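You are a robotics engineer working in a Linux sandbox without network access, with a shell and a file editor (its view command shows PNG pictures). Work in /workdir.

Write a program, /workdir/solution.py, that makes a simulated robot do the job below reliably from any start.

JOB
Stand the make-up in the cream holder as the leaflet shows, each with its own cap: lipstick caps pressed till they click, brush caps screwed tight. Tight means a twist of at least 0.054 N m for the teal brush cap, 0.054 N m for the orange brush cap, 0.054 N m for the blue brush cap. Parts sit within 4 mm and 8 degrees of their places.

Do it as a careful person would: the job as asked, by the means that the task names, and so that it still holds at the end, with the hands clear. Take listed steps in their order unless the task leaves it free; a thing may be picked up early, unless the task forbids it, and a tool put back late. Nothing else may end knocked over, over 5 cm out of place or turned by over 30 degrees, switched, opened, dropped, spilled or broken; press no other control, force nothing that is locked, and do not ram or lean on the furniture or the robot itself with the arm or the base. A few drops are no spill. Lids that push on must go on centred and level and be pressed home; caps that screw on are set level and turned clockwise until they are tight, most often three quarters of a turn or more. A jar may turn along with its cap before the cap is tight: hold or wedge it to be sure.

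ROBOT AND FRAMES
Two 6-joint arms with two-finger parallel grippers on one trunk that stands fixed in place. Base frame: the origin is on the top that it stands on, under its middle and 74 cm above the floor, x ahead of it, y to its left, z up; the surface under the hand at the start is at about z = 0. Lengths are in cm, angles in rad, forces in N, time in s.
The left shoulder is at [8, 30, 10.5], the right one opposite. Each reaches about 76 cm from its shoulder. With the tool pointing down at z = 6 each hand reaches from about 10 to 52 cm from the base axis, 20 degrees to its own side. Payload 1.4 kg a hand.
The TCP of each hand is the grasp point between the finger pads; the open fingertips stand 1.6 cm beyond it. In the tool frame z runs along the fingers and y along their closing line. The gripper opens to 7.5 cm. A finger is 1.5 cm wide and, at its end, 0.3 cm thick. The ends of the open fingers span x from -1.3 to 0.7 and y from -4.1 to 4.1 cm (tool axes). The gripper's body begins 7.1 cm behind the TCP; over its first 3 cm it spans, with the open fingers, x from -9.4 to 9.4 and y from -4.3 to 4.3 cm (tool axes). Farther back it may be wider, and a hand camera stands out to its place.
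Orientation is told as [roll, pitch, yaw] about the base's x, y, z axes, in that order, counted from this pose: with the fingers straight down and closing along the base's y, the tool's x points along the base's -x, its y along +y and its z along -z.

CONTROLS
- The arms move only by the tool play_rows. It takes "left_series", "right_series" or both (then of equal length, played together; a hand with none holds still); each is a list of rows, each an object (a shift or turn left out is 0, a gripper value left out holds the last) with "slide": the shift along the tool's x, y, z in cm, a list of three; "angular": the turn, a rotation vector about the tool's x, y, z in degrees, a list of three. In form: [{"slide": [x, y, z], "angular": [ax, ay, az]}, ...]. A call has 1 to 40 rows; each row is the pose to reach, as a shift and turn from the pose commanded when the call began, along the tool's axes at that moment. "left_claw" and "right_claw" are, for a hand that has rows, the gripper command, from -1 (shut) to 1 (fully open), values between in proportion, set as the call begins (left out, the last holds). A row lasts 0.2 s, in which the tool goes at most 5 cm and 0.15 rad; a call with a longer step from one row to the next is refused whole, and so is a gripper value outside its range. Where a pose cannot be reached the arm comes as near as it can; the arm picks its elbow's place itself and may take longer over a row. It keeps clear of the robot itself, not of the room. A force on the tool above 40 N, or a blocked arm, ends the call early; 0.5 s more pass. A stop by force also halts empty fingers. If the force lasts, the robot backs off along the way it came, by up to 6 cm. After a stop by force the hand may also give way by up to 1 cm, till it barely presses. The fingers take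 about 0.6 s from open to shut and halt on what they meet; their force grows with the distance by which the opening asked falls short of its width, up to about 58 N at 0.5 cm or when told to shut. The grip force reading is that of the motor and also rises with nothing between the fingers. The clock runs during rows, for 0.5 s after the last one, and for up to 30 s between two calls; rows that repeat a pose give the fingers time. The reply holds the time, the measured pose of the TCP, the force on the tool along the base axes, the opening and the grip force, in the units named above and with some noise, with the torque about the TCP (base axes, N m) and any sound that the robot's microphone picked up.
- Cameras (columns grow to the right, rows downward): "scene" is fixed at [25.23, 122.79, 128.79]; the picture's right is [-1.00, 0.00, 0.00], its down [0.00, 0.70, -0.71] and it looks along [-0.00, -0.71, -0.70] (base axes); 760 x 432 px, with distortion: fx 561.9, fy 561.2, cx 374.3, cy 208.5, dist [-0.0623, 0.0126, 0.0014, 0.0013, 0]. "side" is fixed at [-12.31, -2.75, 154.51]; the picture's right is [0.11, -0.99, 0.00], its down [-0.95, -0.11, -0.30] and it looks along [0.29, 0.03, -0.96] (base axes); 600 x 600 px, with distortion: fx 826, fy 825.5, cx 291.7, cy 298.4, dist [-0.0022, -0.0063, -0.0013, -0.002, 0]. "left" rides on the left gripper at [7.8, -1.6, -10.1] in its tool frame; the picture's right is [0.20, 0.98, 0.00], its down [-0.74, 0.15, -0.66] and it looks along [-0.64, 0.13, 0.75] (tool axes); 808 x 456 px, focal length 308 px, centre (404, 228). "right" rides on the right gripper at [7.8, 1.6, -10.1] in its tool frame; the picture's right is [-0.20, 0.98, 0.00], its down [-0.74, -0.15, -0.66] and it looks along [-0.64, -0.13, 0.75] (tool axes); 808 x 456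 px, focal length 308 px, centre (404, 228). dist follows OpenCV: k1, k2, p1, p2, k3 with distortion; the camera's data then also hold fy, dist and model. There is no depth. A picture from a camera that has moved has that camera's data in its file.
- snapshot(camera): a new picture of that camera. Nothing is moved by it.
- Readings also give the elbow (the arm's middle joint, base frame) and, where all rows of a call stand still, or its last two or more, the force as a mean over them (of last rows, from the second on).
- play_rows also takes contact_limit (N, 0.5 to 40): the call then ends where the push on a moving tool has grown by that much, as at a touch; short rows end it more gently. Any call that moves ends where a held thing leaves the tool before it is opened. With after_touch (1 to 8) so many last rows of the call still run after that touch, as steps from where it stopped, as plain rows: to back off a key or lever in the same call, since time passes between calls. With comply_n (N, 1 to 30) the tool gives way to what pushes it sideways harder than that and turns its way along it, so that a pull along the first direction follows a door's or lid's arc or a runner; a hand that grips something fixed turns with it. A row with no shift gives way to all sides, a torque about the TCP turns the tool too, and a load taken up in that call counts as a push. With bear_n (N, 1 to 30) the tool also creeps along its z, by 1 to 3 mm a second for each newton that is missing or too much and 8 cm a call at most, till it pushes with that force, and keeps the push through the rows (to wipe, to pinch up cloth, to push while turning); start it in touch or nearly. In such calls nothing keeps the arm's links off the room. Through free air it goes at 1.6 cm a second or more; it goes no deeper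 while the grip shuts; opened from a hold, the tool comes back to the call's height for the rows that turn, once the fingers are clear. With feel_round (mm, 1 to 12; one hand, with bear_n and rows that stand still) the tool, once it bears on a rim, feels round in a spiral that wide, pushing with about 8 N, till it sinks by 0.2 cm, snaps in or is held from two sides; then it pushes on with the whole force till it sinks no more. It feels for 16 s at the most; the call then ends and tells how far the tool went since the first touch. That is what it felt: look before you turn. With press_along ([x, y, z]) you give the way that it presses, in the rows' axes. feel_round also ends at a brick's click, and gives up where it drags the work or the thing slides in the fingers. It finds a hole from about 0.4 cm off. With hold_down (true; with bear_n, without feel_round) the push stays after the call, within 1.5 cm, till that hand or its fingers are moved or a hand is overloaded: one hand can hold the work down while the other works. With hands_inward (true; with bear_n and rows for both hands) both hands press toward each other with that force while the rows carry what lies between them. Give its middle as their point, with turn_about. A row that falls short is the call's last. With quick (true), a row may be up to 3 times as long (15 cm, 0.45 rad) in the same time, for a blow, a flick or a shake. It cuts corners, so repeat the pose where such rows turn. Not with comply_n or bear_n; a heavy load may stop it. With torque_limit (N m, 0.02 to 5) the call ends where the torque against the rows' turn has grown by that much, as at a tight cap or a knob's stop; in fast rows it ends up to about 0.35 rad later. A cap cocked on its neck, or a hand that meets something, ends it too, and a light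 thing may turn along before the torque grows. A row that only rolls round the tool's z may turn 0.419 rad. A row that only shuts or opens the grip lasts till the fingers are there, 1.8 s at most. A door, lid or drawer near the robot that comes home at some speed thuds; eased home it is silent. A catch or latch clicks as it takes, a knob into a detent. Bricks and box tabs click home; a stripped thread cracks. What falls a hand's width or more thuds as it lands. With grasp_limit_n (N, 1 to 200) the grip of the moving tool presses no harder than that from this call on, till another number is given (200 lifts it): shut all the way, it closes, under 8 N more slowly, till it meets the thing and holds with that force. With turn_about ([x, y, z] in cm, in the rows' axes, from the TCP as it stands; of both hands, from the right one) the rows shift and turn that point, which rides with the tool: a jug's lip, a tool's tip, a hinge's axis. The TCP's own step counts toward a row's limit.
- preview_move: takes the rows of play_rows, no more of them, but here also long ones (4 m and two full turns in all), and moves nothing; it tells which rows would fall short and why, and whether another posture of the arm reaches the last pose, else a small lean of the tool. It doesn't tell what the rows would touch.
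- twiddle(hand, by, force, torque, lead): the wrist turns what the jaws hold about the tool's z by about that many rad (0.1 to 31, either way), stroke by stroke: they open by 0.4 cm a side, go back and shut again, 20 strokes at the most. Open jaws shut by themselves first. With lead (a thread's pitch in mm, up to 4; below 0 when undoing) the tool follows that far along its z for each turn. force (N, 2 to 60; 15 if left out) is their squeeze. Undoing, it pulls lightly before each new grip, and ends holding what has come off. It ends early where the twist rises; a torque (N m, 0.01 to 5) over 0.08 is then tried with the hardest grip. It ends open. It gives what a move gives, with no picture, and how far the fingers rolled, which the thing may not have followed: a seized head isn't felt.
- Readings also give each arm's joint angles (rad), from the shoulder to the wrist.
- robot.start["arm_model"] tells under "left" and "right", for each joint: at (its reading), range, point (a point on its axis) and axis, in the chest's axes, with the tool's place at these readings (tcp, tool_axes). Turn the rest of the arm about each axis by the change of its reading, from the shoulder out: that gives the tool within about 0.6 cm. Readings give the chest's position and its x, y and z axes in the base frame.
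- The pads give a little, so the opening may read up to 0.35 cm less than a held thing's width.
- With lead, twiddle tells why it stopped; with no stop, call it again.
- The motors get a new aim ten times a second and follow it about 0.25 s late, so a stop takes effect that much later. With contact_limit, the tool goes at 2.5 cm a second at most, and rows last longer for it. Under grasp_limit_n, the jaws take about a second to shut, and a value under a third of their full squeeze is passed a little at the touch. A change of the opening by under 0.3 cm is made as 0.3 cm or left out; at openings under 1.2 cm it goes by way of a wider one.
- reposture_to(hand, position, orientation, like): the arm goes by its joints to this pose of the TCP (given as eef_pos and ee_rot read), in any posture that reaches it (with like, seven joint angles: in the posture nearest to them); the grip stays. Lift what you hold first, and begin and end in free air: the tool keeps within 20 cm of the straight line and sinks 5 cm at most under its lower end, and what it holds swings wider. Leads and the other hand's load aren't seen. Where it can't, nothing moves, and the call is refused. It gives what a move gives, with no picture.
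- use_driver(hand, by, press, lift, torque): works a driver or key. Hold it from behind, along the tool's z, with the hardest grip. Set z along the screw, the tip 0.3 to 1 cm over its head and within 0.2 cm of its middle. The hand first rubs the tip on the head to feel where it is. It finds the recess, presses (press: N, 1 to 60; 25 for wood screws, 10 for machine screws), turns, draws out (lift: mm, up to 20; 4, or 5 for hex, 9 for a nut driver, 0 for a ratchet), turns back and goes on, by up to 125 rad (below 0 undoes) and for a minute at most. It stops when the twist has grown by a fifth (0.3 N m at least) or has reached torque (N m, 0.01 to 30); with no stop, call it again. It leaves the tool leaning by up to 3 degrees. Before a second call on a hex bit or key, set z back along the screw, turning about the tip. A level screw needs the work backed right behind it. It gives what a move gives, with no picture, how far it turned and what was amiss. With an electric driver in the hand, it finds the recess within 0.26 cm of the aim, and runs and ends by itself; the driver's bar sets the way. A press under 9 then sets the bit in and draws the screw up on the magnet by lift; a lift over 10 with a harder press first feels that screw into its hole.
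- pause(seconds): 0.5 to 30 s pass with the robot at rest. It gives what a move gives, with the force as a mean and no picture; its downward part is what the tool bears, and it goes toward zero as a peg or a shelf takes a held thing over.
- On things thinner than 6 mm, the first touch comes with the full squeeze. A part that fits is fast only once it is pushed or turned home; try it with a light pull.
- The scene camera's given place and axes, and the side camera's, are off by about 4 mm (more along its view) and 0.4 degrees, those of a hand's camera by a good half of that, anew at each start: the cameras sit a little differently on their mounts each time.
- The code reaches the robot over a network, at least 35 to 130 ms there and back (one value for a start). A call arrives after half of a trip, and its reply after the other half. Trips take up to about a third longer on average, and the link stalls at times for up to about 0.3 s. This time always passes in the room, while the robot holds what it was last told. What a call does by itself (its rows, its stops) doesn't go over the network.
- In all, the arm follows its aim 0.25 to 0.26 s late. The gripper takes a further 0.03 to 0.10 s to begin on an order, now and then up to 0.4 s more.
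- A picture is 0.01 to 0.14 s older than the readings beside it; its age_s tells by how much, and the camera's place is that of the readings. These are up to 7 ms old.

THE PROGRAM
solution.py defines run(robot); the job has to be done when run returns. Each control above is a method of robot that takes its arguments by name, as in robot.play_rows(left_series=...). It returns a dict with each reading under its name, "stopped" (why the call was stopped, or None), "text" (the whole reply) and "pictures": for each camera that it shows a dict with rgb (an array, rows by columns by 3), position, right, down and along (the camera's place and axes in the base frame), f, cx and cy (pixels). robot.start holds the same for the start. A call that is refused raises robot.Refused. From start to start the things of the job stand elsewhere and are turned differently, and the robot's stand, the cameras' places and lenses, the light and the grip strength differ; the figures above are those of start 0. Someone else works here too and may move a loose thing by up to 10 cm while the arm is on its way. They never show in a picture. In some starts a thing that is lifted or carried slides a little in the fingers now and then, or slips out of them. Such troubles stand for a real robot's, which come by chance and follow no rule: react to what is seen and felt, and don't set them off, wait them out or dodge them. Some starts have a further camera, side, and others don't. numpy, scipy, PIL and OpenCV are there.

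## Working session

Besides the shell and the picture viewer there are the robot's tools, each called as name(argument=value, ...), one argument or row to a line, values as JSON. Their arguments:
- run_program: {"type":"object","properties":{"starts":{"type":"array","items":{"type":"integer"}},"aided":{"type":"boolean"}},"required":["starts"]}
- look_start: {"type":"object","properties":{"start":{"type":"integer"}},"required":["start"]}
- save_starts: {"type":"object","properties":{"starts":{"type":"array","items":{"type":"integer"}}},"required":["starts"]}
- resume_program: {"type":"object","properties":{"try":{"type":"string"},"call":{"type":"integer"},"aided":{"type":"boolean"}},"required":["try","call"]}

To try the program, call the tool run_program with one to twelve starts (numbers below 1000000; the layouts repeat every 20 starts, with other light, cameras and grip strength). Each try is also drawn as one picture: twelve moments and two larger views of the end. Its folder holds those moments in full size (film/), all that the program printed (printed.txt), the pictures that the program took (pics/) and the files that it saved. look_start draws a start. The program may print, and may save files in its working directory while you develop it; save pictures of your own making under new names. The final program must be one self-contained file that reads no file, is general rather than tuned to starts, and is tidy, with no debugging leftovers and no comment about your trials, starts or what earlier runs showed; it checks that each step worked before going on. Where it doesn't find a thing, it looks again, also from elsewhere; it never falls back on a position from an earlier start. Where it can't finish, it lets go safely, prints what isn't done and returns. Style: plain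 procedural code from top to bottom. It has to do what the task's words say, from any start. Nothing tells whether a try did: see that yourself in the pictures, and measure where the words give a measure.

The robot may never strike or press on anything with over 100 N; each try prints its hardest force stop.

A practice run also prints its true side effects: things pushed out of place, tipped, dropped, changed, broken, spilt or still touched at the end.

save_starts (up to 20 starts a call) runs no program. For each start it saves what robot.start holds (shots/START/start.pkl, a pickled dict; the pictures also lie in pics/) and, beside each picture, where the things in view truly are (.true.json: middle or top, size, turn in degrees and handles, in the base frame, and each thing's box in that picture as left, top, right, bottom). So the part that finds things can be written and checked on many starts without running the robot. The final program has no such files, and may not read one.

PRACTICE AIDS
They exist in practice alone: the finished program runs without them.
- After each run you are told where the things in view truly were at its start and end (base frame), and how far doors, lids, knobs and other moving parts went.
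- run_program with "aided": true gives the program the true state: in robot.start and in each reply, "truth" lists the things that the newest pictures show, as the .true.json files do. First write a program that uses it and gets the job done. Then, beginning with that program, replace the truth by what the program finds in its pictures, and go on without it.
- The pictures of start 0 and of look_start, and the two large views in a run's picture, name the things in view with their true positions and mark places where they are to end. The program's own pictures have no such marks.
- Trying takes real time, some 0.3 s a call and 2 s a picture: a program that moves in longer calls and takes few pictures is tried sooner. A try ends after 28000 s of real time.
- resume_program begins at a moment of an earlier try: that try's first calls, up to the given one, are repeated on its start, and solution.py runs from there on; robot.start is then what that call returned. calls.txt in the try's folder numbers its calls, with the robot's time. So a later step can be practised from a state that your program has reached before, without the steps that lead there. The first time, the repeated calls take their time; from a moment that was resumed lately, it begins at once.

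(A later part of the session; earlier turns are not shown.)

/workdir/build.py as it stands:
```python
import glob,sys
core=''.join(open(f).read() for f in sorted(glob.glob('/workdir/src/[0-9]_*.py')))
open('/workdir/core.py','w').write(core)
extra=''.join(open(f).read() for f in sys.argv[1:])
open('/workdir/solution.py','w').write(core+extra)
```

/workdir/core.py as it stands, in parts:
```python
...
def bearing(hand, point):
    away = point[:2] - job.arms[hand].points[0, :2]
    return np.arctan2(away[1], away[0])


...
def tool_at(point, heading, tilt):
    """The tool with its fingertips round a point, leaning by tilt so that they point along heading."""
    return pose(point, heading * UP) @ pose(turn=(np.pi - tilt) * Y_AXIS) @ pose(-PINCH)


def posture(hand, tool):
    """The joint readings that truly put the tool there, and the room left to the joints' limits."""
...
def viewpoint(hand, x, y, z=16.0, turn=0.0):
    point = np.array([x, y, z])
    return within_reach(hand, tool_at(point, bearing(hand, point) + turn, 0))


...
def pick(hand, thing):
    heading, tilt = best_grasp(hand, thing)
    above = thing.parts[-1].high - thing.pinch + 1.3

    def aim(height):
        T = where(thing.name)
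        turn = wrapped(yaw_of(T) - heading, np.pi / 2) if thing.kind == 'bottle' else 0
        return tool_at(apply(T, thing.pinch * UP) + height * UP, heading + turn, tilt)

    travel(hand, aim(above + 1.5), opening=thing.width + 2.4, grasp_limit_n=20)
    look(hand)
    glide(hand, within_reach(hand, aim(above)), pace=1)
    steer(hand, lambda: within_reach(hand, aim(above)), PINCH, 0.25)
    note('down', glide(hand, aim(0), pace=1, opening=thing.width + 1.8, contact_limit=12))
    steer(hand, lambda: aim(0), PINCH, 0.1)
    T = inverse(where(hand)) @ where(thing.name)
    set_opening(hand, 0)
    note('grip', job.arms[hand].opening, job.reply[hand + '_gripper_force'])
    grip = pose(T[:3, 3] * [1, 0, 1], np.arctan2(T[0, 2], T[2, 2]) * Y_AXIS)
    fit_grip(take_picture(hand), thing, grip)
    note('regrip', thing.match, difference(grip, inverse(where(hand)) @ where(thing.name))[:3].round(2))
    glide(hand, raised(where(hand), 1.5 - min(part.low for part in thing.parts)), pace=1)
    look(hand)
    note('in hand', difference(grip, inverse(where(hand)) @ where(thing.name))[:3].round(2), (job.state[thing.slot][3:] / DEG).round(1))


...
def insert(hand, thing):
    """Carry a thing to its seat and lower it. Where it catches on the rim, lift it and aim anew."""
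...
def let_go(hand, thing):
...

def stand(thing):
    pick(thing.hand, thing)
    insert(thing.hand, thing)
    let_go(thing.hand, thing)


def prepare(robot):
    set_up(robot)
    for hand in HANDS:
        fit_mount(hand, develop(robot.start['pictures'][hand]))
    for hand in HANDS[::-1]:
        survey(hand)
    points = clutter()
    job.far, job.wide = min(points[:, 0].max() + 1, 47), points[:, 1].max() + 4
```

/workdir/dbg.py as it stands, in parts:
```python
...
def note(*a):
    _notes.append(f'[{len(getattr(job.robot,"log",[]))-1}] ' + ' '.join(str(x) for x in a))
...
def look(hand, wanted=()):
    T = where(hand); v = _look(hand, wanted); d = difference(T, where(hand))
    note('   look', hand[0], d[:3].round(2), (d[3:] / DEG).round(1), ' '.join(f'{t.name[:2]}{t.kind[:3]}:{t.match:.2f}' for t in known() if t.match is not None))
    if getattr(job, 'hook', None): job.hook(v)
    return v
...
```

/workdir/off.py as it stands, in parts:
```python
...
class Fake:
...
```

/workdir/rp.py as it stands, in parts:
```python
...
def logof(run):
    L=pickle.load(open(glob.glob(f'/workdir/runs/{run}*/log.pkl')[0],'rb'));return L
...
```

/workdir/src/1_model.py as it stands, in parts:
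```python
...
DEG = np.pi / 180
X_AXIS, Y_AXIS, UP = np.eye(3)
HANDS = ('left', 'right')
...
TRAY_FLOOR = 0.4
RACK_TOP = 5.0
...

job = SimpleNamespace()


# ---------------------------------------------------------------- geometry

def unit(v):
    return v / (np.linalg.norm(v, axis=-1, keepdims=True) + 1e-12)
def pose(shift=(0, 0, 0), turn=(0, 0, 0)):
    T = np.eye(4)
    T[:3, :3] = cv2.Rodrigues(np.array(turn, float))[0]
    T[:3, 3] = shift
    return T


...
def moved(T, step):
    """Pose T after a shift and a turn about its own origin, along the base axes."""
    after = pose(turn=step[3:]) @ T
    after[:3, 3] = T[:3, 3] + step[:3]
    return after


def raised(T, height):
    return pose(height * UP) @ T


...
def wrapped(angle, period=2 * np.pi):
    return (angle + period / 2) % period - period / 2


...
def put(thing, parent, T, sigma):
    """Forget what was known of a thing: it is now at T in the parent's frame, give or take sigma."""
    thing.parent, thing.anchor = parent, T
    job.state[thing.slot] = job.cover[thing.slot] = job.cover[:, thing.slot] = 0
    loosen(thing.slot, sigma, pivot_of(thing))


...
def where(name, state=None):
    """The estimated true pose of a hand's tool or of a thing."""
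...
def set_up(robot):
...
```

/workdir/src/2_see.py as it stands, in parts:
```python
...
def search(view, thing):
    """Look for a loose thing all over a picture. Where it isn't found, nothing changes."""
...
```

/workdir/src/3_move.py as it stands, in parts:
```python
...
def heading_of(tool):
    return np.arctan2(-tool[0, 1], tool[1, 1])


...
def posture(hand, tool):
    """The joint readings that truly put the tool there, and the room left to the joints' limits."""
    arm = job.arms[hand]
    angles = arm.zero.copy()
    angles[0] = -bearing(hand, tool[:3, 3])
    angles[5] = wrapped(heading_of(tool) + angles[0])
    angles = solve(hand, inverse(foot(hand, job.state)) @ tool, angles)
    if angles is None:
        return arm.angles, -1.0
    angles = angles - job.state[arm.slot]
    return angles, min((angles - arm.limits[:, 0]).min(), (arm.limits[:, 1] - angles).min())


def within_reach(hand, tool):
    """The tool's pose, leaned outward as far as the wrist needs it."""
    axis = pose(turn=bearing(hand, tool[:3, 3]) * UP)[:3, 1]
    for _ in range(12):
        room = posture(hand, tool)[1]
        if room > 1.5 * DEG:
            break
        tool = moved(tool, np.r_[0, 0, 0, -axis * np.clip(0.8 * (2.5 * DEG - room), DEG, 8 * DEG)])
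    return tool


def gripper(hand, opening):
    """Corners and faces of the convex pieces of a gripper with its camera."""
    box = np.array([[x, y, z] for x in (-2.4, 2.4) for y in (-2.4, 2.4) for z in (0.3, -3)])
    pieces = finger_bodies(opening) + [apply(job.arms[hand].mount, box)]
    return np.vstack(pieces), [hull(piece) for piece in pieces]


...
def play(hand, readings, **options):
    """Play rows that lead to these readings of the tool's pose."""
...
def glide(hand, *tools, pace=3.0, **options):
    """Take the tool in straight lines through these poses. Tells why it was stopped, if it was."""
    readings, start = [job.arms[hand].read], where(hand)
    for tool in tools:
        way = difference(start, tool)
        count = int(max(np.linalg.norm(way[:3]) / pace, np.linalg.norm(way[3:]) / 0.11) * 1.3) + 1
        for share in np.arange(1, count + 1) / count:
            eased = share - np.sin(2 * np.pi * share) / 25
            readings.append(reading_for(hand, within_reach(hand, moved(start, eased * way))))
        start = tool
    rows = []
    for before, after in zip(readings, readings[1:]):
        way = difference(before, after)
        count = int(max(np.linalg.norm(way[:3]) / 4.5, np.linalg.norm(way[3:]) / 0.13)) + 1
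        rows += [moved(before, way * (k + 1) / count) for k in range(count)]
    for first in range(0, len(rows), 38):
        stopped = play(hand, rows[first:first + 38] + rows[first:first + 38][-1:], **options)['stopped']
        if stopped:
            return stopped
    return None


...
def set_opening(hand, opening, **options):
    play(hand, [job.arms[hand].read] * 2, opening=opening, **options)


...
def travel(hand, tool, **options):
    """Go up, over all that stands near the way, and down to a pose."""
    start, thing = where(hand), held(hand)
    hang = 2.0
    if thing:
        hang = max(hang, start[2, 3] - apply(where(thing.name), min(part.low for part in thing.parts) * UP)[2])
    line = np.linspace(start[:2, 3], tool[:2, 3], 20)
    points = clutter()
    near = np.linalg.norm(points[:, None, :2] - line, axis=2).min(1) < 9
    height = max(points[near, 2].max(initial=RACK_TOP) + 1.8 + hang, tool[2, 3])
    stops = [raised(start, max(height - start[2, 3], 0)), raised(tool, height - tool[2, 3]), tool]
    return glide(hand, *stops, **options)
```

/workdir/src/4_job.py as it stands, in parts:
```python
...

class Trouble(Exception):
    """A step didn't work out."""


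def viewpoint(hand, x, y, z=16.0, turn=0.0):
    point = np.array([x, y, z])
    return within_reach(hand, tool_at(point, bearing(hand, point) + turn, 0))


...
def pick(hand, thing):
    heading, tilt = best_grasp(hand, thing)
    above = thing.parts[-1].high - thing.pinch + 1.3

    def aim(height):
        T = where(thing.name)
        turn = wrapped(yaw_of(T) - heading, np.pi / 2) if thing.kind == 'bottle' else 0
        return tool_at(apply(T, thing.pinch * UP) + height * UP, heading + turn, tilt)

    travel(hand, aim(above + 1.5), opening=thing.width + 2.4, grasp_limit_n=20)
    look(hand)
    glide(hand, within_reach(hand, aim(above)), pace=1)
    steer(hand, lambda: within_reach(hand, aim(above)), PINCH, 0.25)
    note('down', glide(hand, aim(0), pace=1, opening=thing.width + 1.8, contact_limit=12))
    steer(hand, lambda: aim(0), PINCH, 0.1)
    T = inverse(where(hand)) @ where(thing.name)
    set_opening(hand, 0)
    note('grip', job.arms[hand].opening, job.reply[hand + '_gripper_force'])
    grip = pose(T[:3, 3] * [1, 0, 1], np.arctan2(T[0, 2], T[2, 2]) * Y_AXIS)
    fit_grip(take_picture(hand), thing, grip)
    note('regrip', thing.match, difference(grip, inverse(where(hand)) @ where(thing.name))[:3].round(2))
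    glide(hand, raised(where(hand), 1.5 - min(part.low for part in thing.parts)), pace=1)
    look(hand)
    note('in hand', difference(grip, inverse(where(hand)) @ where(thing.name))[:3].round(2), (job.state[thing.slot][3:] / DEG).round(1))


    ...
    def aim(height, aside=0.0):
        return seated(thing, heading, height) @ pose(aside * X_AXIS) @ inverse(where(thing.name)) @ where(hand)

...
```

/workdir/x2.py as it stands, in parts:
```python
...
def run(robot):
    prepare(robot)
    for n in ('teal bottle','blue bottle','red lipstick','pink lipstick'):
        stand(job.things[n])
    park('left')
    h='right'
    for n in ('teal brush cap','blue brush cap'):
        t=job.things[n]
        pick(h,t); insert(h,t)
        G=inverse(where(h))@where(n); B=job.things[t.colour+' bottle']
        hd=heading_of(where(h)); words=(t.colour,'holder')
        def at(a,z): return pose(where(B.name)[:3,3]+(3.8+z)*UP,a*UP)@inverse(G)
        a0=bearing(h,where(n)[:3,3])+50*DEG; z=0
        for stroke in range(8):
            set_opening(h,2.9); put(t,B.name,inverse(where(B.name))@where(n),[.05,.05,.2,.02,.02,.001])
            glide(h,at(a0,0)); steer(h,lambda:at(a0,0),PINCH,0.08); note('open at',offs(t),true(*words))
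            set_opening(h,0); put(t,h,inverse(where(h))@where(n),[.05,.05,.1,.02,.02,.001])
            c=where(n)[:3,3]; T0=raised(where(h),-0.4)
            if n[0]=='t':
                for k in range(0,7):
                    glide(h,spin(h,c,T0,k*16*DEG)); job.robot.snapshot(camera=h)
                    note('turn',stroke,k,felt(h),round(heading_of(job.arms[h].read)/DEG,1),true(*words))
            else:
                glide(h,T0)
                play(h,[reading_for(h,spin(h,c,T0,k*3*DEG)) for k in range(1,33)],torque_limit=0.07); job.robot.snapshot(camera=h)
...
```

```bash
cd /workdir && grep -v "look [lr]" runs/010_start4/notes.txt | grep -v steer | cut -c1-260 | head -120
```

```text
[24] grasp teal bottle [ 0.5 -7.4  4. ]
[29] down None
[35] grip 2.74 20.1
[36] regrip 0.7327586206896551 [ 0.12 -0.02 -0.16]
[38] in hand [ 0.09 -0.02 -0.12] [-0.4  0.9 -0.6]
[50] lowered 1.1 [0.06 0.01 1.38] lean 0.1 F[-0.1, 0.7, 1.0] M[0.0, -0.01, -0.04] w2.74 g20.5
[52] lowered -0.12 [ 0.06  0.02 -0.03] lean 0.2 F[1.2, -0.2, 2.3] M[0.0, 0.04, -0.02] w2.74 g19.4
[54] lowered -0.8 [ 0.11  0.05 -0.05] lean 0.9 F[0.8, 0.0, 5.2] M[0.02, 0.12, -0.01] w2.74 g19.8
[54] release at [ 0.11  0.05 -0.05] 0.9
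[58] seated [ 0.01  0.03 -0.07] [0.3 0.2 0.7]
[58] grasp blue bottle [ 0.3 16.5 12. ]
[63] down None
[65] grip 2.75 19.8
[66] regrip 0.7964601769911505 [-0.12  0.04 -0.18]
[68] in hand [-0.1   0.04 -0.18] [-0.   0.   0.5]
[80] lowered 1.12 [0.12 0.04 0.69] lean 0.3 F[1.5, -1.9, 0.0] M[0.01, 0.04, 0.01] w2.75 g20.2
[82] lowered -0.8 [ 0.18  0.04 -0.06] lean 0.7 F[2.7, -3.0, 3.0] M[0.02, 0.06, -0.02] w2.75 g19.3
[82] release at [ 0.18  0.04 -0.06] 0.7
[86] seated [ 0.04  0.05 -0.02] [ 0.4 -0.9  0.9]
[86] grasp red lipstick [  0.  -35.1   4. ]
[93] down None
[99] grip 1.5 16.5
[100] regrip 0.8714285714285714 [-0.05 -0.02  0.12]
[102] in hand [-0.08 -0.01  0.2 ] [-0.3  1.   0. ]
[112] lowered 1.0 [0.09 0.1  1.18] lean 0.2 F[-0.4, 0.3, 0.5] M[0.03, 0.0, -0.01] w1.5 g17.1
[114] lowered -0.32 [ 0.09  0.07 -0.1 ] lean 0.2 F[0.3, 0.8, 1.7] M[-0.02, -0.02, 0.0] w1.5 g16.5
[116] lowered -0.8 [ 0.1   0.08 -0.11] lean 0.3 F[1.6, -2.0, 6.9] M[0.06, 0.03, -0.04] w1.5 g17.0
[116] release at [ 0.1   0.08 -0.11] 0.3
[120] seated [0.01 0.02 0.18] [-0.1  0.3 -0. ]
[120] grasp pink lipstick [  0.  -13.6   4. ]
[125] down None
[127] grip 1.5 19.5
[128] regrip 0.9178082191780822 [-0.15 -0.04  0.27]
[130] in hand [-0.15 -0.04  0.27] [-0.9  1.7  0. ]
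[140] lowered 0.92 [0.11 0.02 1.14] lean 0.2 F[0.2, -0.2, 0.2] M[0.05, -0.02, 0.0] w1.5 g19.0
[142] lowered -0.36 [ 0.18  0.05 -0.18] lean 0.5 F[0.4, -1.3, 2.1] M[0.04, 0.02, 0.0] w1.5 g19.0
[144] lowered -0.8 [ 0.19  0.06 -0.18] lean 0.8 F[0.2, -0.7, 3.0] M[-0.01, 0.03, -0.01] w1.5 g19.1
[144] release at [ 0.19  0.06 -0.18] 0.8
[148] seated [ 0.   -0.01  0.25] [ 0.3  0.2 -0. ]
[149] grasp teal brush cap [0.1 1.8 8. ]
[154] down None
[158] grip 1.79 19.4
[159] regrip 1.0 [ 0.09  0.   -0.16]
[161] in hand [ 0.07  0.   -0.13] [-0.2 -1.2 -0. ]
[171] lowered 2.14 [-0.01 -0.08  1.97] lean 1.2 F[-2.7, -4.0, -2.1] M[0.0, -0.08, -0.01] w1.79 g19.8
[173] lowered 0.47 [-0.02 -0.07  0.28] lean 1.1 F[0.6, 1.6, 0.5] M[-0.03, 0.01, 0.01] w1.79 g19.7
[175] lowered -0.8 [ 0.   -0.06  0.11] lean 1.0 F[0.4, 2.1, 3.8] M[0.03, 0.03, -0.04] w1.79 g20.2
[179] REPLY play_rows stopped in row 9 (right hand): the held thing left the tool; the commanded pose is now the measured one ['stopped in row 9 (right hand): the held thing left the tool; the commanded pose is now the measured one']
[191] open at [-0.06 -0.04 -0.14] lean 1.1 cream make-u [33.8, -1.9, 1.5] y-76.0 t0 | teal nail va [34.5, 3.8, 4.0] y-166.0 t44 | teal brush c [32.9, 3.4, 5.6] y111.0 t44
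[194] turn 0 0 F[-7.9, 0.6, 12.9] M[-1.64, 0.69, -0.96] w0.0 g40.2 73.2 cream make-u [33.8, -1.9, 1.5] y-76.0 t0 | teal nail va [34.5, 3.8, 3.9] y-166.0 t47 | teal brush c [32.9, 3.4, 5.5] y108.0 t47
[196] turn 0 1 F[-4.6, -2.4, 9.2] M[-0.04, 0.15, 0.06] w0.0 g40.3 54.0 cream make-u [33.8, -1.9, 1.5] y-76.0 t0 | teal nail va [34.5, 3.8, 3.9] y-166.0 t47 | teal brush c [32.8, 3.4, 5.5] y106.0 t47
[198] turn 0 2 F[-3.5, 0.8, 8.1] M[-0.07, 0.05, -0.08] w0.0 g40.1 44.6 cream make-u [33.8, -1.9, 1.5] y-76.0 t0 | teal nail va [34.6, 3.8, 3.9] y-166.0 t57 | teal brush c [32.7, 3.3, 5.2] y115.0 t57
[200] turn 0 3 F[-1.0, 4.1, 7.5] M[-0.03, 0.16, -0.03] w0.0 g40.2 27.2 cream make-u [33.8, -1.9, 1.5] y-76.0 t0 | teal nail va [34.6, 3.8, 4.0] y-167.0 t57 | teal brush c [32.7, 3.3, 5.2] y114.0 t57
[202] turn 0 4 F[3.6, 4.6, 5.3] M[0.08, 0.0, 0.08] w0.0 g39.7 7.0 cream make-u [33.8, -1.9, 1.5] y-76.0 t0 | teal nail va [34.6, 3.7, 4.1] y-176.0 t59 | teal brush c [32.7, 3.1, 5.3] y111.0 t59
[204] turn 0 5 F[3.3, 4.7, 4.1] M[0.08, 0.0, -0.03] w0.0 g40.2 -7.6 cream make-u [33.8, -1.9, 1.5] y-76.0 t0 | teal nail va [34.6, 3.7, 4.1] y-176.0 t59 | teal brush c [32.7, 3.1, 5.3] y99.0 t59
[205] REPLY play_rows None ['right hand out of reach, approached as far as the arm can: row 5 (row 5: joint 4 at its end (1 is at the shoulder); short by 0.2 cm and 0.052 rad)']
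[206] turn 0 6 F[4.0, -11.6, 22.2] M[1.09, 3.12, 1.24] w0.0 g39.8 -14.9 cream make-u [33.8, -1.9, 1.5] y-75.0 t0 | teal nail va [34.5, 3.8, 3.9] y-165.0 t55 | teal brush c [32.7, 3.3, 5.2] y48.0 t55
[207] at [ 2.04 -0.19  0.4 ] lean 16.5
[223] open at [1.63 0.18 0.75] lean 19.0 cream make-u [35.7, 0.6, 1.5] y-72.0 t0 | teal nail va [36.0, 6.6, 4.1] y-149.0 t62 | teal brush c [34.1, 6.1, 5.2] y72.0 t62
[226] turn 1 0 F[2.1, 0.5, 6.6] M[-0.34, 0.15, -0.13] w0.0 g40.2 66.1 cream make-u [35.7, 0.6, 1.5] y-72.0 t0 | teal nail va [36.0, 6.6, 4.1] y-151.0 t61 | teal brush c [34.1, 6.1, 5.2] y59.0 t61
[228] turn 1 1 F[-2.1, -7.7, 8.6] M[0.26, -0.04, 0.15] w0.0 g39.8 57.1 cream make-u [35.7, 0.6, 1.5] y-72.0 t0 | teal nail va [36.0, 6.6, 4.2] y-151.0 t59 | teal brush c [34.1, 6.2, 5.3] y46.0 t59
[230] turn 1 2 F[-5.7, -10.6, 10.9] M[0.33, 0.06, 0.23] w0.0 g39.3 43.0 cream make-u [35.7, 0.7, 1.5] y-73.0 t0 | teal nail va [36.2, 6.8, 4.3] y-152.0 t56 | teal brush c [34.4, 6.4, 5.5] y30.0 t56
[232] turn 1 3 F[-8.9, -10.4, 12.5] M[0.34, -0.03, 0.12] w0.0 g39.5 26.0 cream make-u [35.7, 0.7, 1.5] y-73.0 t0 | teal nail va [36.3, 6.7, 4.3] y-153.0 t54 | teal brush c [34.6, 6.1, 5.6] y19.0 t54
[234] turn 1 4 F[-4.4, -7.4, 10.0] M[0.24, 0.01, 0.1] w0.0 g39.1 15.2 cream make-u [36.8, 2.0, 1.5] y-81.0 t0 | teal nail va [38.2, 7.8, 4.3] y-162.0 t54 | teal brush c [36.4, 7.5, 5.6] y3.0 t54
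[236] turn 1 5 F[-7.6, -6.6, 9.7] M[0.26, -0.11, 0.19] w0.0 g40.0 3.7 cream make-u [36.8, 2.0, 1.5] y-81.0 t0 | teal nail va [38.2, 7.8, 4.3] y-164.0 t50 | teal brush c [36.6, 7.5, 5.7] y-1.0 t50
[237] REPLY play_rows None ['right hand out of reach, approached as far as the arm can: row 11 (row 11: joint 6 at its end (1 is at the shoulder); short by 0.1 cm and 0.052 rad)']
[238] turn 1 6 F[-8.1, -5.6, 27.6] M[0.47, 4.21, 1.07] w0.0 g40.8 -19.5 cream make-u [35.7, 0.9, 1.5] y-73.0 t0 | teal nail va [36.1, 6.6, 3.9] y-163.0 t47 | teal brush c [34.6, 6.2, 5.4] y-9.0 t47
[239] at [ 2.63 -2.7   0.66] lean 30.3
[241] REPLY play_rows stopped in row 6 (right hand): the force on the tool passed its limit at 43 N (the readings are from after the stop); the commanded pose is now the measured one ['stops so far: 1, the hardest at 43 N', 'stopped in row 6 (right hand): the 
[243] REPLY play_rows None ['stops so far: 1, the hardest at 43 N']
[245] REPLY play_rows None ['stops so far: 1, the hardest at 43 N']
[247] REPLY play_rows None ['stops so far: 1, the hardest at 43 N']
[249] REPLY play_rows None ['stops so far: 1, the hardest at 43 N']
[251] REPLY play_rows None ['stops so far: 1, the hardest at 43 N']
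[253] REPLY play_rows None ['stops so far: 1, the hardest at 43 N']
[255] REPLY play_rows None ['stops so far: 1, the hardest at 43 N']
[255] open at [ 2.57 -2.63  0.67] lean 30.6 cream make-u [37.0, 3.4, 1.5] y-83.0 t0 | teal nail va [38.3, 9.1, 3.9] y-173.0 t46 | teal brush c [36.7, 8.9, 5.5] y-18.0 t46
[256] REPLY play_rows None ['stops so far: 1, the hardest at 43 N']
[257] REPLY play_rows None ['stops so far: 1, the hardest at 43 N']
[258] turn 2 0 F[1.7, 0.8, 0.9] M[-0.05, 0.06, 0.0] w0.0 g29.9 68.9 cream make-u [37.0, 3.4, 1.5] y-83.0 t0 | teal nail va [38.3, 9.1, 3.9] y-173.0 t46 | teal brush c [36.7, 8.9, 5.5] y-18.0 t46
[259] REPLY play_rows None ['stops so far: 1, the hardest at 43 N']
[260] turn 2 1 F[0.1, -0.3, 1.9] M[0.0, 0.0, 0.01] w0.0 g29.8 52.7 cream make-u [37.0, 3.4, 1.5] y-83.0 t0 | teal nail va [38.3, 9.1, 3.9] y-173.0 t46 | teal brush c [36.7, 8.9, 5.5] y-18.0 t46
[261] REPLY play_rows None ['stops so far: 1, the hardest at 43 N']
[262] turn 2 2 F[-0.5, 0.4, 0.9] M[0.02, 0.01, 0.02] w0.0 g29.6 38.6 cream make-u [37.0, 3.4, 1.5] y-83.0 t0 | teal nail va [38.3, 9.1, 3.9] y-173.0 t46 | teal brush c [36.8, 8.9, 5.5] y-18.0 t46
[263] REPLY play_rows None ['stops so far: 1, the hardest at 43 N']
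[264] turn 2 3 F[-0.4, -0.3, 0.2] M[-0.03, -0.01, 0.03] w0.0 g30.1 21.9 cream make-u [37.0, 3.4, 1.5] y-83.0 t0 | teal nail va [38.3, 9.1, 3.9] y-173.0 t46 | teal brush c [36.8, 8.9, 5.5] y-18.0 t46
[265] REPLY play_rows None ['stops so far: 1, the hardest at 43 N']
[266] turn 2 4 F[0.2, -1.4, -0.8] M[-0.02, 0.01, 0.0] w0.0 g30.1 5.5 cream make-u [37.0, 3.4, 1.5] y-83.0 t0 | teal nail va [38.3, 9.1, 3.9] y-173.0 t46 | teal brush c [36.8, 8.9, 5.5] y-18.0 t46
[267] REPLY play_rows None ['stops so far: 1, the hardest at 43 N']
[268] turn 2 5 F[0.2, -2.2, 0.6] M[0.01, 0.01, 0.01] w0.0 g30.3 -8.5 cream make-u [37.0, 3.4, 1.5] y-83.0 t0 | teal nail va [38.3, 9.1, 3.9] y-173.0 t46 | teal brush c [36.8, 8.9, 5.5] y-18.0 t46
[269] REPLY play_rows None ['right hand out of reach, approached as far as the arm can: row 5 (row 5: joint 4 at its end (1 is at the shoulder); short by 0.2 cm and 0.07 rad)', 'stops so far: 1, the hardest at 43 N']
[270] turn 2 6 F[-0.7, -3.0, 5.3] M[0.34, 0.81, 0.16] w0.0 g29.8 -21.3 cream make-u [37.0, 3.4, 1.5] y-83.0 t0 | teal nail va [38.3, 9.1, 3.9] y-173.0 t46 | teal brush c [36.8, 8.9, 5.5] y-18.0 t46
[271] at [ 2.15 -2.14  0.63] lean 25.4
[272] REPLY play_rows None ['stops so far: 1, the hardest at 43 N']
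[273] REPLY play_rows None ['stops so far: 1, the hardest at 43 N']
[275] REPLY play_rows None ['stops so far: 1, the hardest at 43 N']
[277] REPLY play_rows None ['stops so far: 1, the hardest at 43 N']
[279] REPLY play_rows None ['stops so far: 1, the hardest at 43 N']
[281] REPLY play_rows None ['stops so far: 1, the hardest at 43 N']
[283] REPLY play_rows None ['stops so far: 1, the hardest at 43 N']
[285] REPLY play_rows None ['stops so far: 1, the hardest at 43 N']
[287] REPLY play_rows None ['stops so far: 1, the hardest at 43 N']
[287] open at [ 1.95 -1.9   0.73] lean 25.4 cream make-u [35.9, 4.0, 1.5] y-86.0 t0 | teal nail va [37.6, 9.5, 3.9] y-176.0 t47 | teal brush c [35.9, 9.4, 5.4] y-22.0 t47
[288] REPLY play_rows None ['stops so far: 1, the hardest at 43 N']
[289] REPLY play_rows None ['stops so far: 1, the hardest at 43 N']
[290] turn 3 0 F[5.8, -7.4, 9.0] M[-0.08, -0.09, -0.05] w0.02 g0.1 71.7 cream make-u [35.8, 4.0, 1.5] y-86.0 t0 | teal nail va [37.5, 9.5, 3.9] y-176.0 t47 | teal brush c [35.9, 9.4, 5.4] y-22.0 t47
[291] REPLY play_rows None ['stops so far: 1, the hardest at 43 N']
[292] turn 3 1 F[6.8, -6.0, 9.4] M[-0.01, -0.08, -0.05] w0.02 g0.1 57.5 cream make-u [35.8, 4.0, 1.5] y-86.0 t0 | teal nail va [37.5, 9.5, 3.9] y-176.0 t47 | teal brush c [35.9, 9.4, 5.4] y-22.0 t47
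[293] REPLY play_rows None ['stops so far: 1, the hardest at 43 N']
[294] turn 3 2 F[4.2, -6.9, 13.4] M[0.03, -0.05, 0.05] w0.0 g0.0 41.8 cream make-u [35.8, 4.0, 1.5] y-86.0 t0 | teal nail va [37.5, 9.5, 3.9] y-176.0 t47 | teal brush c [35.9, 9.4, 5.4] y-22.0 t47
[295] REPLY play_rows None ['stops so far: 1, the hardest at 43 N']
[296] turn 3 3 F[-0.9, -4.2, 17.0] M[0.07, 0.01, 0.08] w0.0 g0.0 26.5 cream make-u [35.8, 4.0, 1.5] y-86.0 t0 | teal nail va [37.5, 9.5, 3.9] y-176.0 t47 | teal brush c [35.9, 9.4, 5.4] y-22.0 t47
[297] REPLY play_rows None ['stops so far: 1, the hardest at 43 N']
[298] turn 3 4 F[-1.3, 0.2, 17.8] M[0.24, 0.09, 0.06] w0.02 g0.0 9.6 cream make-u [35.8, 4.0, 1.5] y-86.0 t0 | teal nail va [37.5, 9.5, 3.9] y-176.0 t47 | teal brush c [35.9, 9.4, 5.4] y-22.0 t47
[299] REPLY play_rows None ['stops so far: 1, the hardest at 43 N']
[300] turn 3 5 F[-4.2, 1.1, 14.0] M[0.27, -0.07, 0.13] w0.03 g0.0 -5.1 cream make-u [35.8, 4.0, 1.5] y-86.0 t0 | teal nail va [37.5, 9.5, 3.9] y-176.0 t47 | teal brush c [35.9, 9.4, 5.4] y-22.0 t47
[301] REPLY play_rows stopped in row 11 (right hand): the force on the tool passed its limit at 46 N (the readings are from after the stop); the commanded pose is now the measured one ['right hand out of reach, approached as far as the arm can: row 11 (row 11:
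[302] turn 3 6 F[1.7, -7.6, 8.0] M[0.5, 1.01, 0.31] w0.0 g0.0 -19.5 cream make-u [35.8, 4.0, 1.5] y-86.0 t0 | teal nail va [37.5, 9.5, 3.9] y-176.0 t47 | teal brush c [35.9, 9.4, 5.4] y-22.0 t47
[303] at [ 4.73 -4.27  0.95] lean 8.3
[304] REPLY play_rows None ['stops so far: 2, the hardest at 46 N']
```

View /workdir/runs/010_start4/film.png

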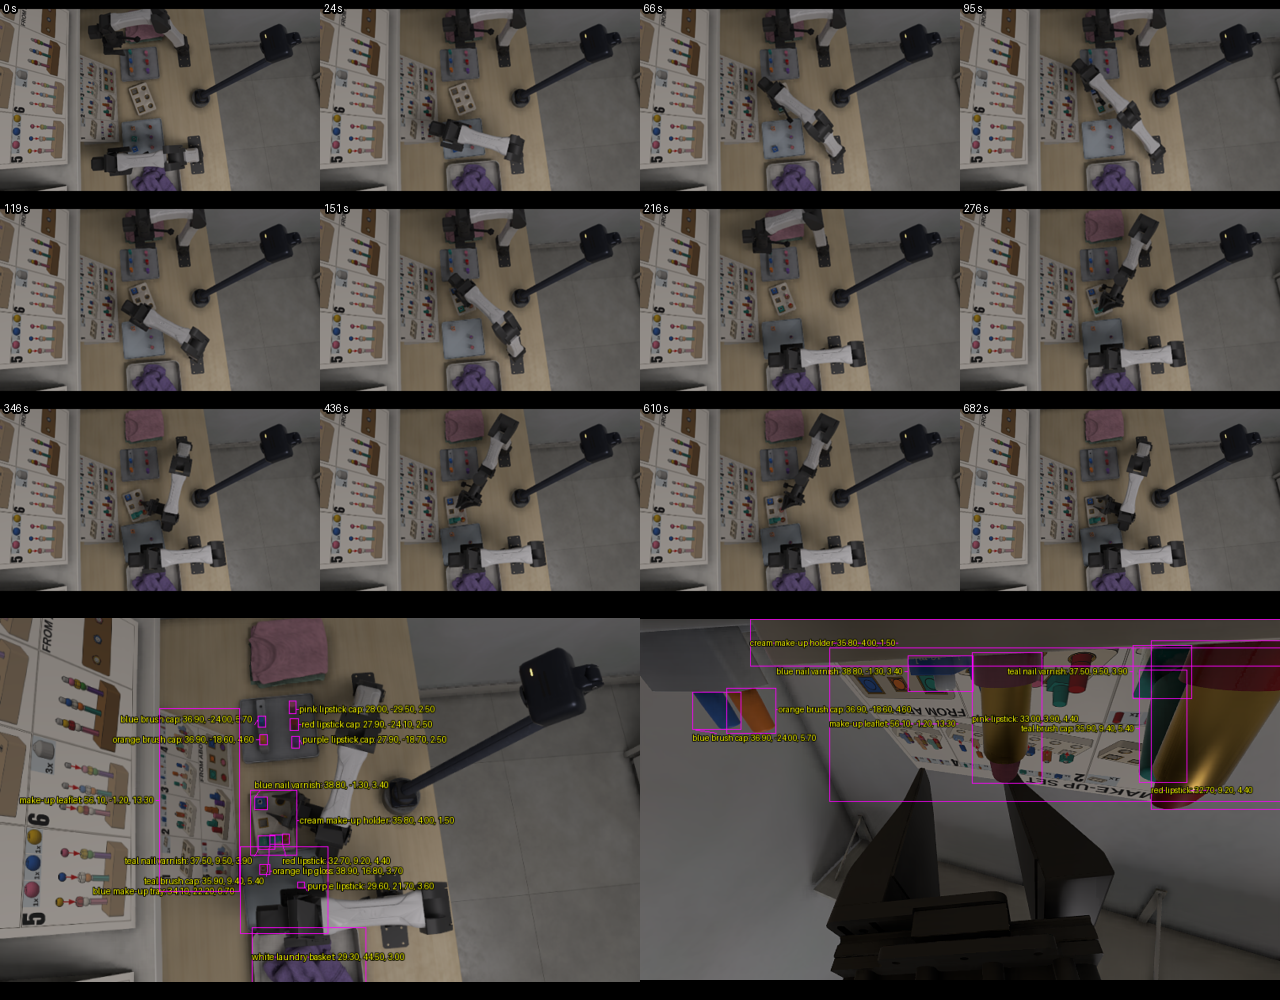

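```bash
cd /workdir && cat > t19.py <<'E'
from rp import *
from off import *
L=logof('010')
R=Fake(L[0][2]);set_up(R)
for h in HANDS: print(job.arms[h].axes.round(2),job.arms[h].limits.T)
for a in range(-60,61,15):
    P=np.array([33,3.4,6.7]);T=tool_at(P,bearing('right',P)+a*DEG,8*DEG);q,r=posture('right',T);print(a,q,round(r/DEG,1))
E
python t19.py
```

```text
[[ 0.    0.   -1.  ]
 [ 0.01  1.    0.  ]
 [ 0.01  1.    0.  ]
 [ 0.01  1.    0.  ]
 [ 1.   -0.01 -0.03]
 [ 0.03  0.    1.  ]] [[-2.583 -1.536  0.035 -1.536  0.035 -2.059]
 [ 3.019  2.059  3.054  1.536  3.107  2.059]]
[[ 0.    0.    1.  ]
 [-0.01  1.    0.  ]
 [-0.01  1.    0.  ]
 [-0.01  1.    0.  ]
 [-1.   -0.01  0.04]
 [-0.04  0.   -1.  ]] [[-2.583 -1.536  0.035 -1.536  0.035 -2.059]
 [ 3.019  2.059  3.054  1.536  3.107  2.059]]
-60 [0.856 0.656 1.115 1.297 1.689 1.008] 13.7
-45 [0.863 0.664 1.103 1.273 1.667 0.752] 15.0
-30 [0.871 0.67  1.094 1.256 1.638 0.5  ] 16.0
-15 [0.881 0.673 1.088 1.245 1.605 0.249] 16.7
0 [0.891 0.675 1.086 1.241 1.571 0.   ] 16.9
15 [ 0.902  0.674  1.088  1.245  1.536 -0.249] 16.7
30 [ 0.911  0.67   1.093  1.256  1.504 -0.5  ] 16.0
45 [0.92  0.664 1.102 1.274 1.475 5.531] -198.9
60 [0.926 0.656 1.114 1.297 1.452 5.275] -184.3
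```

```bash
cd /workdir && cat > ed.py <<'E'
def sub(f,a,b):
    s=open(f).read(); assert s.count(a)==1,(f,a,s.count(a)); open(f,'w').write(s.replace(a,b))
def between(f,a,b,new):
    s=open(f).read(); i=s.index(a); j=s.index(b,i+1) if b else len(s); open(f,'w').write(s[:i]+new+s[j:])
M,S,V,J='src/1_model.py','src/2_see.py','src/3_move.py','src/4_job.py'
E
python - <<'E'
from ed import *
sub(V,'''    angles[0] = -bearing(hand, tool[:3, 3])
    angles[5] = wrapped(heading_of(tool) + angles[0])
''','''    ahead = bearing(hand, tool[:3, 3])
    angles[[0, 5]] = np.array([ahead, wrapped(heading_of(tool) - ahead)]) * arm.axes[[0, 5], 2]
''')
between(V,'def within_reach','def gripper','''def within_reach(hand, tool):
    """The tool's pose, leaned outward as far as the wrist needs it."""
    axis, lean = pose(turn=bearing(hand, tool[:3, 3]) * UP)[:3, 1], 0.0
    while lean < 40 * DEG:
        leaned = moved(tool, np.r_[0, 0, 0, -lean * axis])
        room = posture(hand, leaned)[1]
        if room > 1.0 * DEG:
            return leaned
        lean += np.clip(0.8 * (2 * DEG - room), DEG, 6 * DEG)
    raise Trouble('a pose is out of reach')


''')
between(J,'class Trouble','def viewpoint','')
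sub(M,"job = SimpleNamespace()\n",'''job = SimpleNamespace()


class Trouble(Exception):
    """A step didn't work out."""
''')
sub(V,'''        stopped = play(hand, rows[first:first + 38] + rows[first:first + 38][-1:], **options)['stopped']
        if stopped:
            return stopped
    return None
''','''        stopped = play(hand, rows[first:first + 38] + rows[first:first + 38][-1:], **options)['stopped']
        if stopped:
            raise Trouble(stopped)
''')
sub(V,"Tells why it was stopped, if it was.","")
sub(V,'poses. """','poses."""')
sub(V,"    return glide(hand, *stops, **options)","    glide(hand, *stops, **options)")
sub(J,"    note('down', glide(hand, aim(0), pace=1, opening=thing.width + 1.8, contact_limit=12))","    glide(hand, aim(0), pace=1, opening=thing.width + 1.8, contact_limit=12)")
sub('x2.py',"'red lipstick','pink lipstick'):\n        stand","'red lipstick','pink lipstick'):\n        stand")
sub('x2.py',"            set_opening(h,0); put(t,h","            set_opening(h,0); assert job.arms[h].opening>1.4; put(t,h")
E
python build.py x2.py dbg.py && python t19.py | tail -3
```

```text
30 [ 0.911  0.67   1.094  1.256  1.504 -0.5  ] 16.0
45 [ 0.92   0.664  1.102  1.274  1.475 -0.752] 15.0
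60 [ 0.926  0.656  1.114  1.297  1.452 -1.008] 13.7
```

run_program(
  starts=[4],
  aided=true,
)

```text
start 4: the program ran to its end; ended at 45 s after 35 calls; force stops 0; side effects: none; picture: runs/011_start4/film.png
truly, at the start (base frame, cm): cream make-up holder middle [32.1, -2.5, 1.5], turned -73.0 degrees; red lipstick middle [29.1, 13.5, 3.6], turned -89.0 degrees; pink lipstick middle [28.8, 24.3, 3.6], turned -89.0 degrees; purple lipstick middle [28.9, 18.9, 3.6], turned -89.0 degrees; teal nail varnish middle [37.9, 19.1, 2.6], turned -99.0 degrees; orange lip gloss middle [38.1, 13.7, 3.7], turned -87.0 degrees; blue nail varnish middle [37.8, 24.5, 2.6], turned -75.0 degrees; red lipstick cap middle [27.9, -24.1, 2.5], turned 91.0 degrees; pink lipstick cap middle [28.0, -29.5, 2.5], turned 91.0 degrees; purple lipstick cap middle [27.9, -18.7, 2.5], turned 91.0 degrees; teal brush cap middle [37.0, -29.4, 5.7], turned 91.0 degrees; orange brush cap middle [36.9, -18.6, 4.6], turned 91.0 degrees; blue brush cap middle [36.9, -24.0, 5.7], turned 91.0 degrees; grey cap tray middle [32.4, -24.0, 2.5], turned -89.0 degrees; blue make-up tray middle [33.4, 19.0, 0.7], turned -89.0 degrees; white laundry basket middle [29.3, 44.2, 3.0], turned 0.0 degrees
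truly, at the end (base frame, cm): cream make-up holder middle [32.1, -2.5, 1.5], turned -73.0 degrees; red lipstick middle [29.1, 13.5, 3.6], turned -89.0 degrees; pink lipstick middle [28.8, 24.3, 3.6], turned -89.0 degrees; purple lipstick middle [28.9, 18.9, 3.6], turned -89.0 degrees; teal nail varnish middle [38.6, 19.1, 2.6], turned -102.0 degrees; orange lip gloss middle [38.1, 13.7, 3.7], turned -87.0 degrees; blue nail varnish middle [37.8, 24.5, 2.6], turned -75.0 degrees; red lipstick cap middle [27.9, -24.1, 2.5], turned 91.0 degrees; pink lipstick cap middle [28.0, -29.5, 2.5], turned 91.0 degrees; purple lipstick cap middle [27.9, -18.7, 2.5], turned 91.0 degrees; teal brush cap middle [37.0, -29.4, 5.7], turned 91.0 degrees; orange brush cap middle [36.9, -18.6, 4.6], turned 91.0 degrees; blue brush cap middle [36.9, -24.0, 5.7], turned 91.0 degrees; blue make-up tray middle [33.4, 19.0, 0.7], turned -89.0 degrees; grey cap tray middle [32.4, -24.0, 2.5], turned -89.0 degrees; folded pink t-shirt middle [27.8, -48.1, 3.1], turned -89.0 degrees
Traceback (most recent call last):
  File "solution.py", line 1190, in run
    _run(R)
    ~~~~^^^
  File "solution.py", line 1114, in run
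    stand(job.things[n])
    ~~~~~^^^^^^^^^^^^^^^
  File "solution.py", line 1095, in stand
    insert(thing.hand, thing)
    ~~~~~~^^^^^^^^^^^^^^^^^^^
  File "solution.py", line 1057, in insert
    travel(hand, aim(entry + 2.5))
    ~~~~~~^^^^^^^^^^^^^^^^^^^^^^^^
  File "solution.py", line 914, in travel
    glide(hand, *stops, **options)
    ~~~~~^^^^^^^^^^^^^^^^^^^^^^^^^
  File "solution.py", line 884, in glide
    raise Trouble(stopped)
<run_path>.Trouble: stopped in row 5 (left hand): the held thing left the tool; the commanded pose is now the measured one
```

```bash
cd /workdir && tail -32 runs/011_start4/notes.txt | head -14 | cut -c1-250; python - <<'E'
from rp import *
L=logof('011')
for i in range(30,len(L)):
    n,k,o=L[i]
    print(i,n,len(k.get('left_series',[])),o['t'],o['left_eef_pos'],o['left_gripper_width'],o['left_gripper_force'],[ (t['centre'],t['tilt']) for t in o['truth'] if 'teal nail' in t['name']] if isinstance(o.get('truth'),list) else type(o.get('truth')))
print(L[-1][2]['text'][-300:])
E
```

```text
[23]    look l [-0.06 -0.03 -0.03] [ 0.1 -0.  -0.1] hohol:0.99 tebot:0.91 blbot:0.93 orbot:0.87 relip:0.84 pilip:0.87 pulip:0.71
[24] grasp teal bottle [ 0.6 -7.5  4. ]
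[26]    look l [ 0.03  0.06 -0.05] [ 0.   0.1 -0.1] tebot:0.87 blbot:0.78 orbot:0.80
[28]    look l [-0.01 -0.   -0.01] [ 0.  0. -0.] tebot:0.80 blbot:0.76 orbot:0.77
[28] steer [-0.05 -0.05  0.03] 0.2
[30]    look l [-0.02 -0.   -0.  ] [-0.1  0.  -0. ] tebot:0.78 blbot:0.68 orbot:0.72
[30] steer [-0.03 -0.04 -0.03] 0.2
[31] grip 2.74 19.6
[32] regrip 0.7217391304347827 [-0.13 -0.03 -0.2 ]
[34]    look l [ 0.    0.01 -0.01] [-0. -0.  0.] tebot:0.73 blbot:0.63 orbot:0.79
[34] in hand [-0.13 -0.03 -0.18] [-0.7  1.2  0.1]
[35] REPLY play_rows stopped in row 5 (left hand): the held thing left the tool; the commanded pose is now the measured one ['stopped in row 5 (left hand): the held thing left the tool; the commanded pose is now the measured one']
[35] Traceback (most recent call last):
  File "solution.py", line 1190, in runTraceback (most recent call last):
  File "<stdin>", line 5, in <module>
KeyError: 't'
```

```bash
cd /workdir && python - <<'E'
from rp import *
L=logof('011')
for i in range(30,len(L)):
    n,k,o=L[i]
    print(i,n,len(k.get('left_series',[])),o.get('t'),o.get('left_eef_pos'),o.get('left_gripper_width'),o.get('left_gripper_force'),list(o.keys()) if n=='snapshot' and i==30 else '')
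print(L[-1][2]['text'][-300:])
E
python rp.py 011 32 34
```

```text
30 snapshot 0 None None None None ['stopped', 'text', 'taken', 'truth', 'pictures']
31 play_rows 2 40.7 [37.87, 19.09, 3.93] 2.74 19.6 
32 snapshot 0 None None None None 
33 play_rows 3 42.2 [37.88, 19.24, 4.96] 2.74 19.9 
34 snapshot 0 None None None None 
35 play_rows 21 44.6 [37.7, 18.76, 12.75] 0.0 0.2 
ight_elbow: [3.31, -30.09, 36.48]
left joints allow a turn about the tool's z of: [2.269, -1.92]
chest position: [0.01, -0.01, 10.49]
chest axes: [[1.0, 0.0, 0.0], [0.0, 1.0, 0.0], [0.0, 0.0, 1.0]]
stopped in row 5 (left hand): the held thing left the tool; the commanded pose is now the measured one
```

View /workdir/v/a.png

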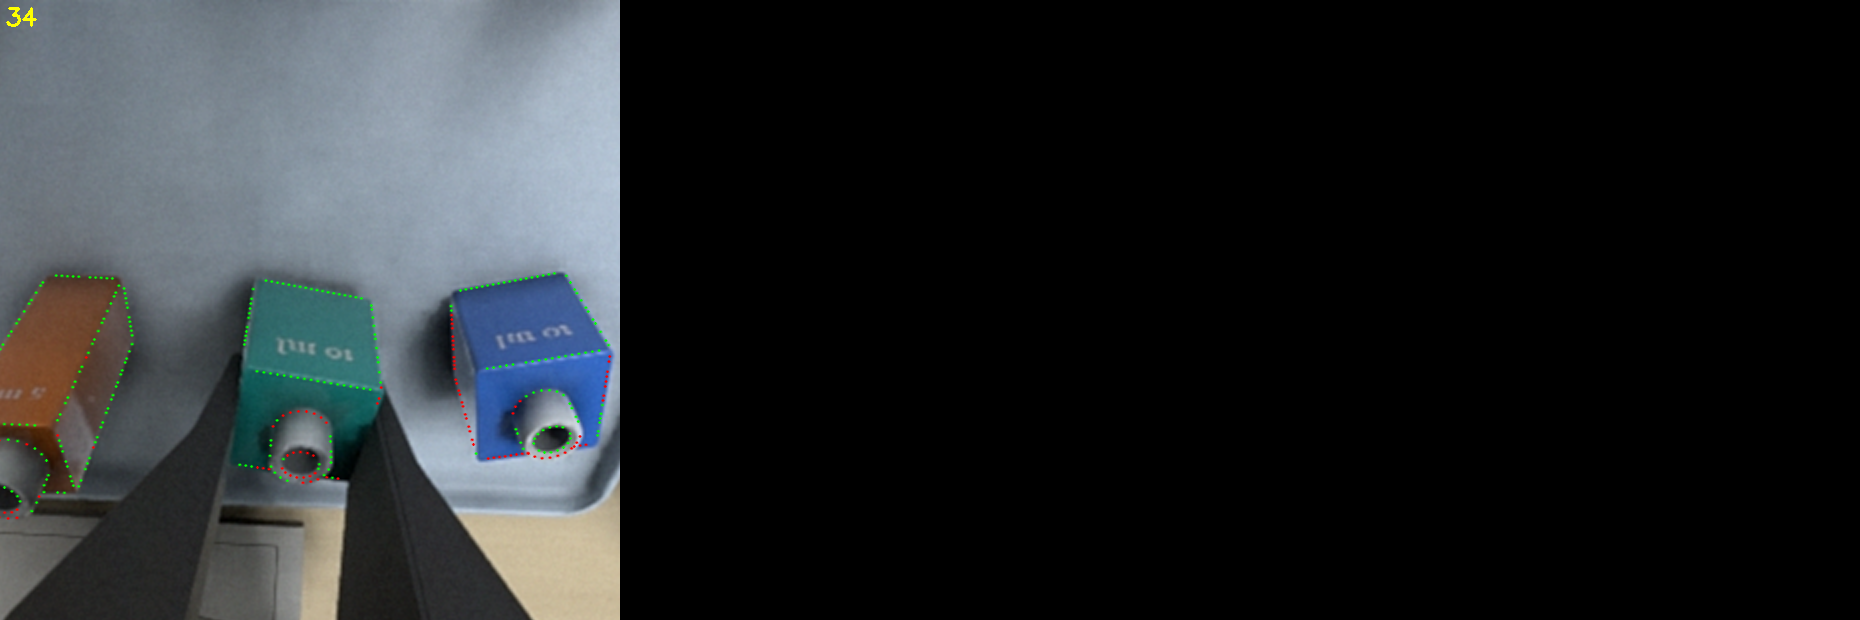

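```bash
cd /workdir && python - <<'E'
from ed import *
between(J,'def stand(thing)','def prepare','''def gripping(hand, thing):
    return abs(job.arms[hand].opening - thing.width) < 0.45


def find_again(hand, thing):
    """Look for a thing round the place where it was last."""
    x, y = where(thing.name)[:2, 3]
    floor = RACK_TOP if thing.kind == 'brush' else TRAY_FLOOR
    put(thing, 'base', pose([x, y, floor]), [0.5, 0.5, 0.1, 0.002, 0.002, 0.002])
    glide(hand, raised(where(hand), max(14 - where(hand)[2, 3], 0)), opening=7.5)
    for dx, dy in ((0, 0), (-5, 4), (-5, -4), (4, -6), (4, 6)):
        glide(hand, viewpoint(hand, min(x + dx, job.far - 4), y + dy, 14))
        thing.parent = None
        view = look(hand)
        thing.parent = 'base'
        if search(view, thing):
            return
    raise Lost(f'the {thing.name} was not found again')


class Lost(Exception):
    pass


def place(thing):
    hand = thing.hand
    for attempt in range(4):
        try:
            if thing.parent != hand:
                pick(hand, thing)
            insert(hand, thing)
            return
        except Trouble as trouble:
            print(f'{thing.name}: {trouble}'[:90])
            note('TROUBLE', thing.name, trouble)
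            if not (thing.parent == hand and gripping(hand, thing)):
                find_again(hand, thing)
    raise Lost('gave up')


def stand(thing):
    place(thing)
    let_go(thing.hand, thing)


''')
sub(J,"    note('grip', job.arms[hand].opening, job.reply[hand + '_gripper_force'])\n","    note('grip', job.arms[hand].opening, job.reply[hand + '_gripper_force'])\n    if not gripping(hand, thing):\n        raise Trouble('the grip missed')\n")
s=open('x2.py').read().replace("pick(h,t); insert(h,t)","place(t)");open('x2.py','w').write(s)
E
python build.py x2.py dbg.py && python -c "import solution"
```

```text
(no output)
```

run_program(
  starts=[4],
  aided=true,
)

```text
start 4: the program ran to its end; ended at 847 s after 609 calls; force stops 0; side effects: none; picture: runs/012_start4/film.png
truly, at the start (base frame, cm): cream make-up holder middle [32.1, -2.5, 1.5], turned -73.0 degrees; red lipstick middle [29.1, 13.5, 3.6], turned -89.0 degrees; pink lipstick middle [28.8, 24.3, 3.6], turned -89.0 degrees; purple lipstick middle [28.9, 18.9, 3.6], turned -89.0 degrees; teal nail varnish middle [37.9, 19.1, 2.6], turned -99.0 degrees; orange lip gloss middle [38.1, 13.7, 3.7], turned -87.0 degrees; blue nail varnish middle [37.8, 24.5, 2.6], turned -75.0 degrees; red lipstick cap middle [27.9, -24.1, 2.5], turned 91.0 degrees; pink lipstick cap middle [28.0, -29.5, 2.5], turned 91.0 degrees; purple lipstick cap middle [27.9, -18.7, 2.5], turned 91.0 degrees; teal brush cap middle [37.0, -29.4, 5.7], turned 91.0 degrees; orange brush cap middle [36.9, -18.6, 4.6], turned 91.0 degrees; blue brush cap middle [36.9, -24.0, 5.7], turned 91.0 degrees; grey cap tray middle [32.4, -24.0, 2.5], turned -89.0 degrees; blue make-up tray middle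 [33.4, 19.0, 0.7], turned -89.0 degrees; white laundry basket middle [29.3, 44.2, 3.0], turned 0.0 degrees
truly, at the end (base frame, cm): cream make-up holder middle [32.1, -2.5, 1.5], turned -74.0 degrees; red lipstick middle [28.0, 1.9, 4.4], turned -99.0 degrees; pink lipstick middle [29.5, -3.3, 4.4], turned -129.0 degrees; purple lipstick middle [28.9, 18.9, 3.6], turned -89.0 degrees; teal nail varnish middle [33.1, 3.5, 3.4], turned -164.0 degrees; orange lip gloss middle [38.1, 13.7, 3.7], turned -87.0 degrees; blue nail varnish middle [36.1, -7.0, 3.4], turned -165.0 degrees; red lipstick cap middle [28.0, 1.9, 6.1], turned 103.0 degrees; pink lipstick cap middle [29.5, -3.3, 6.1], turned 137.0 degrees; purple lipstick cap middle [27.9, -18.7, 2.5], turned 91.0 degrees; teal brush cap middle [33.1, 3.5, 5.3], turned -40.0 degrees; orange brush cap middle [36.9, -18.6, 4.6], turned 91.0 degrees; blue brush cap middle [36.1, -7.0, 5.3], turned -64.0 degrees; grey cap tray middle [32.4, -24.0, 2.5], turned -89.0 degrees; blue make-up tray middle [33.4, 19.0, 0.7], turned -89.0 degrees; white laundry basket middle [29.3, 44.2, 3.0], turned 0.0 degrees
teal bottle: stopped in row 5 (left hand): the held thing left the tool; the commanded pos
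```

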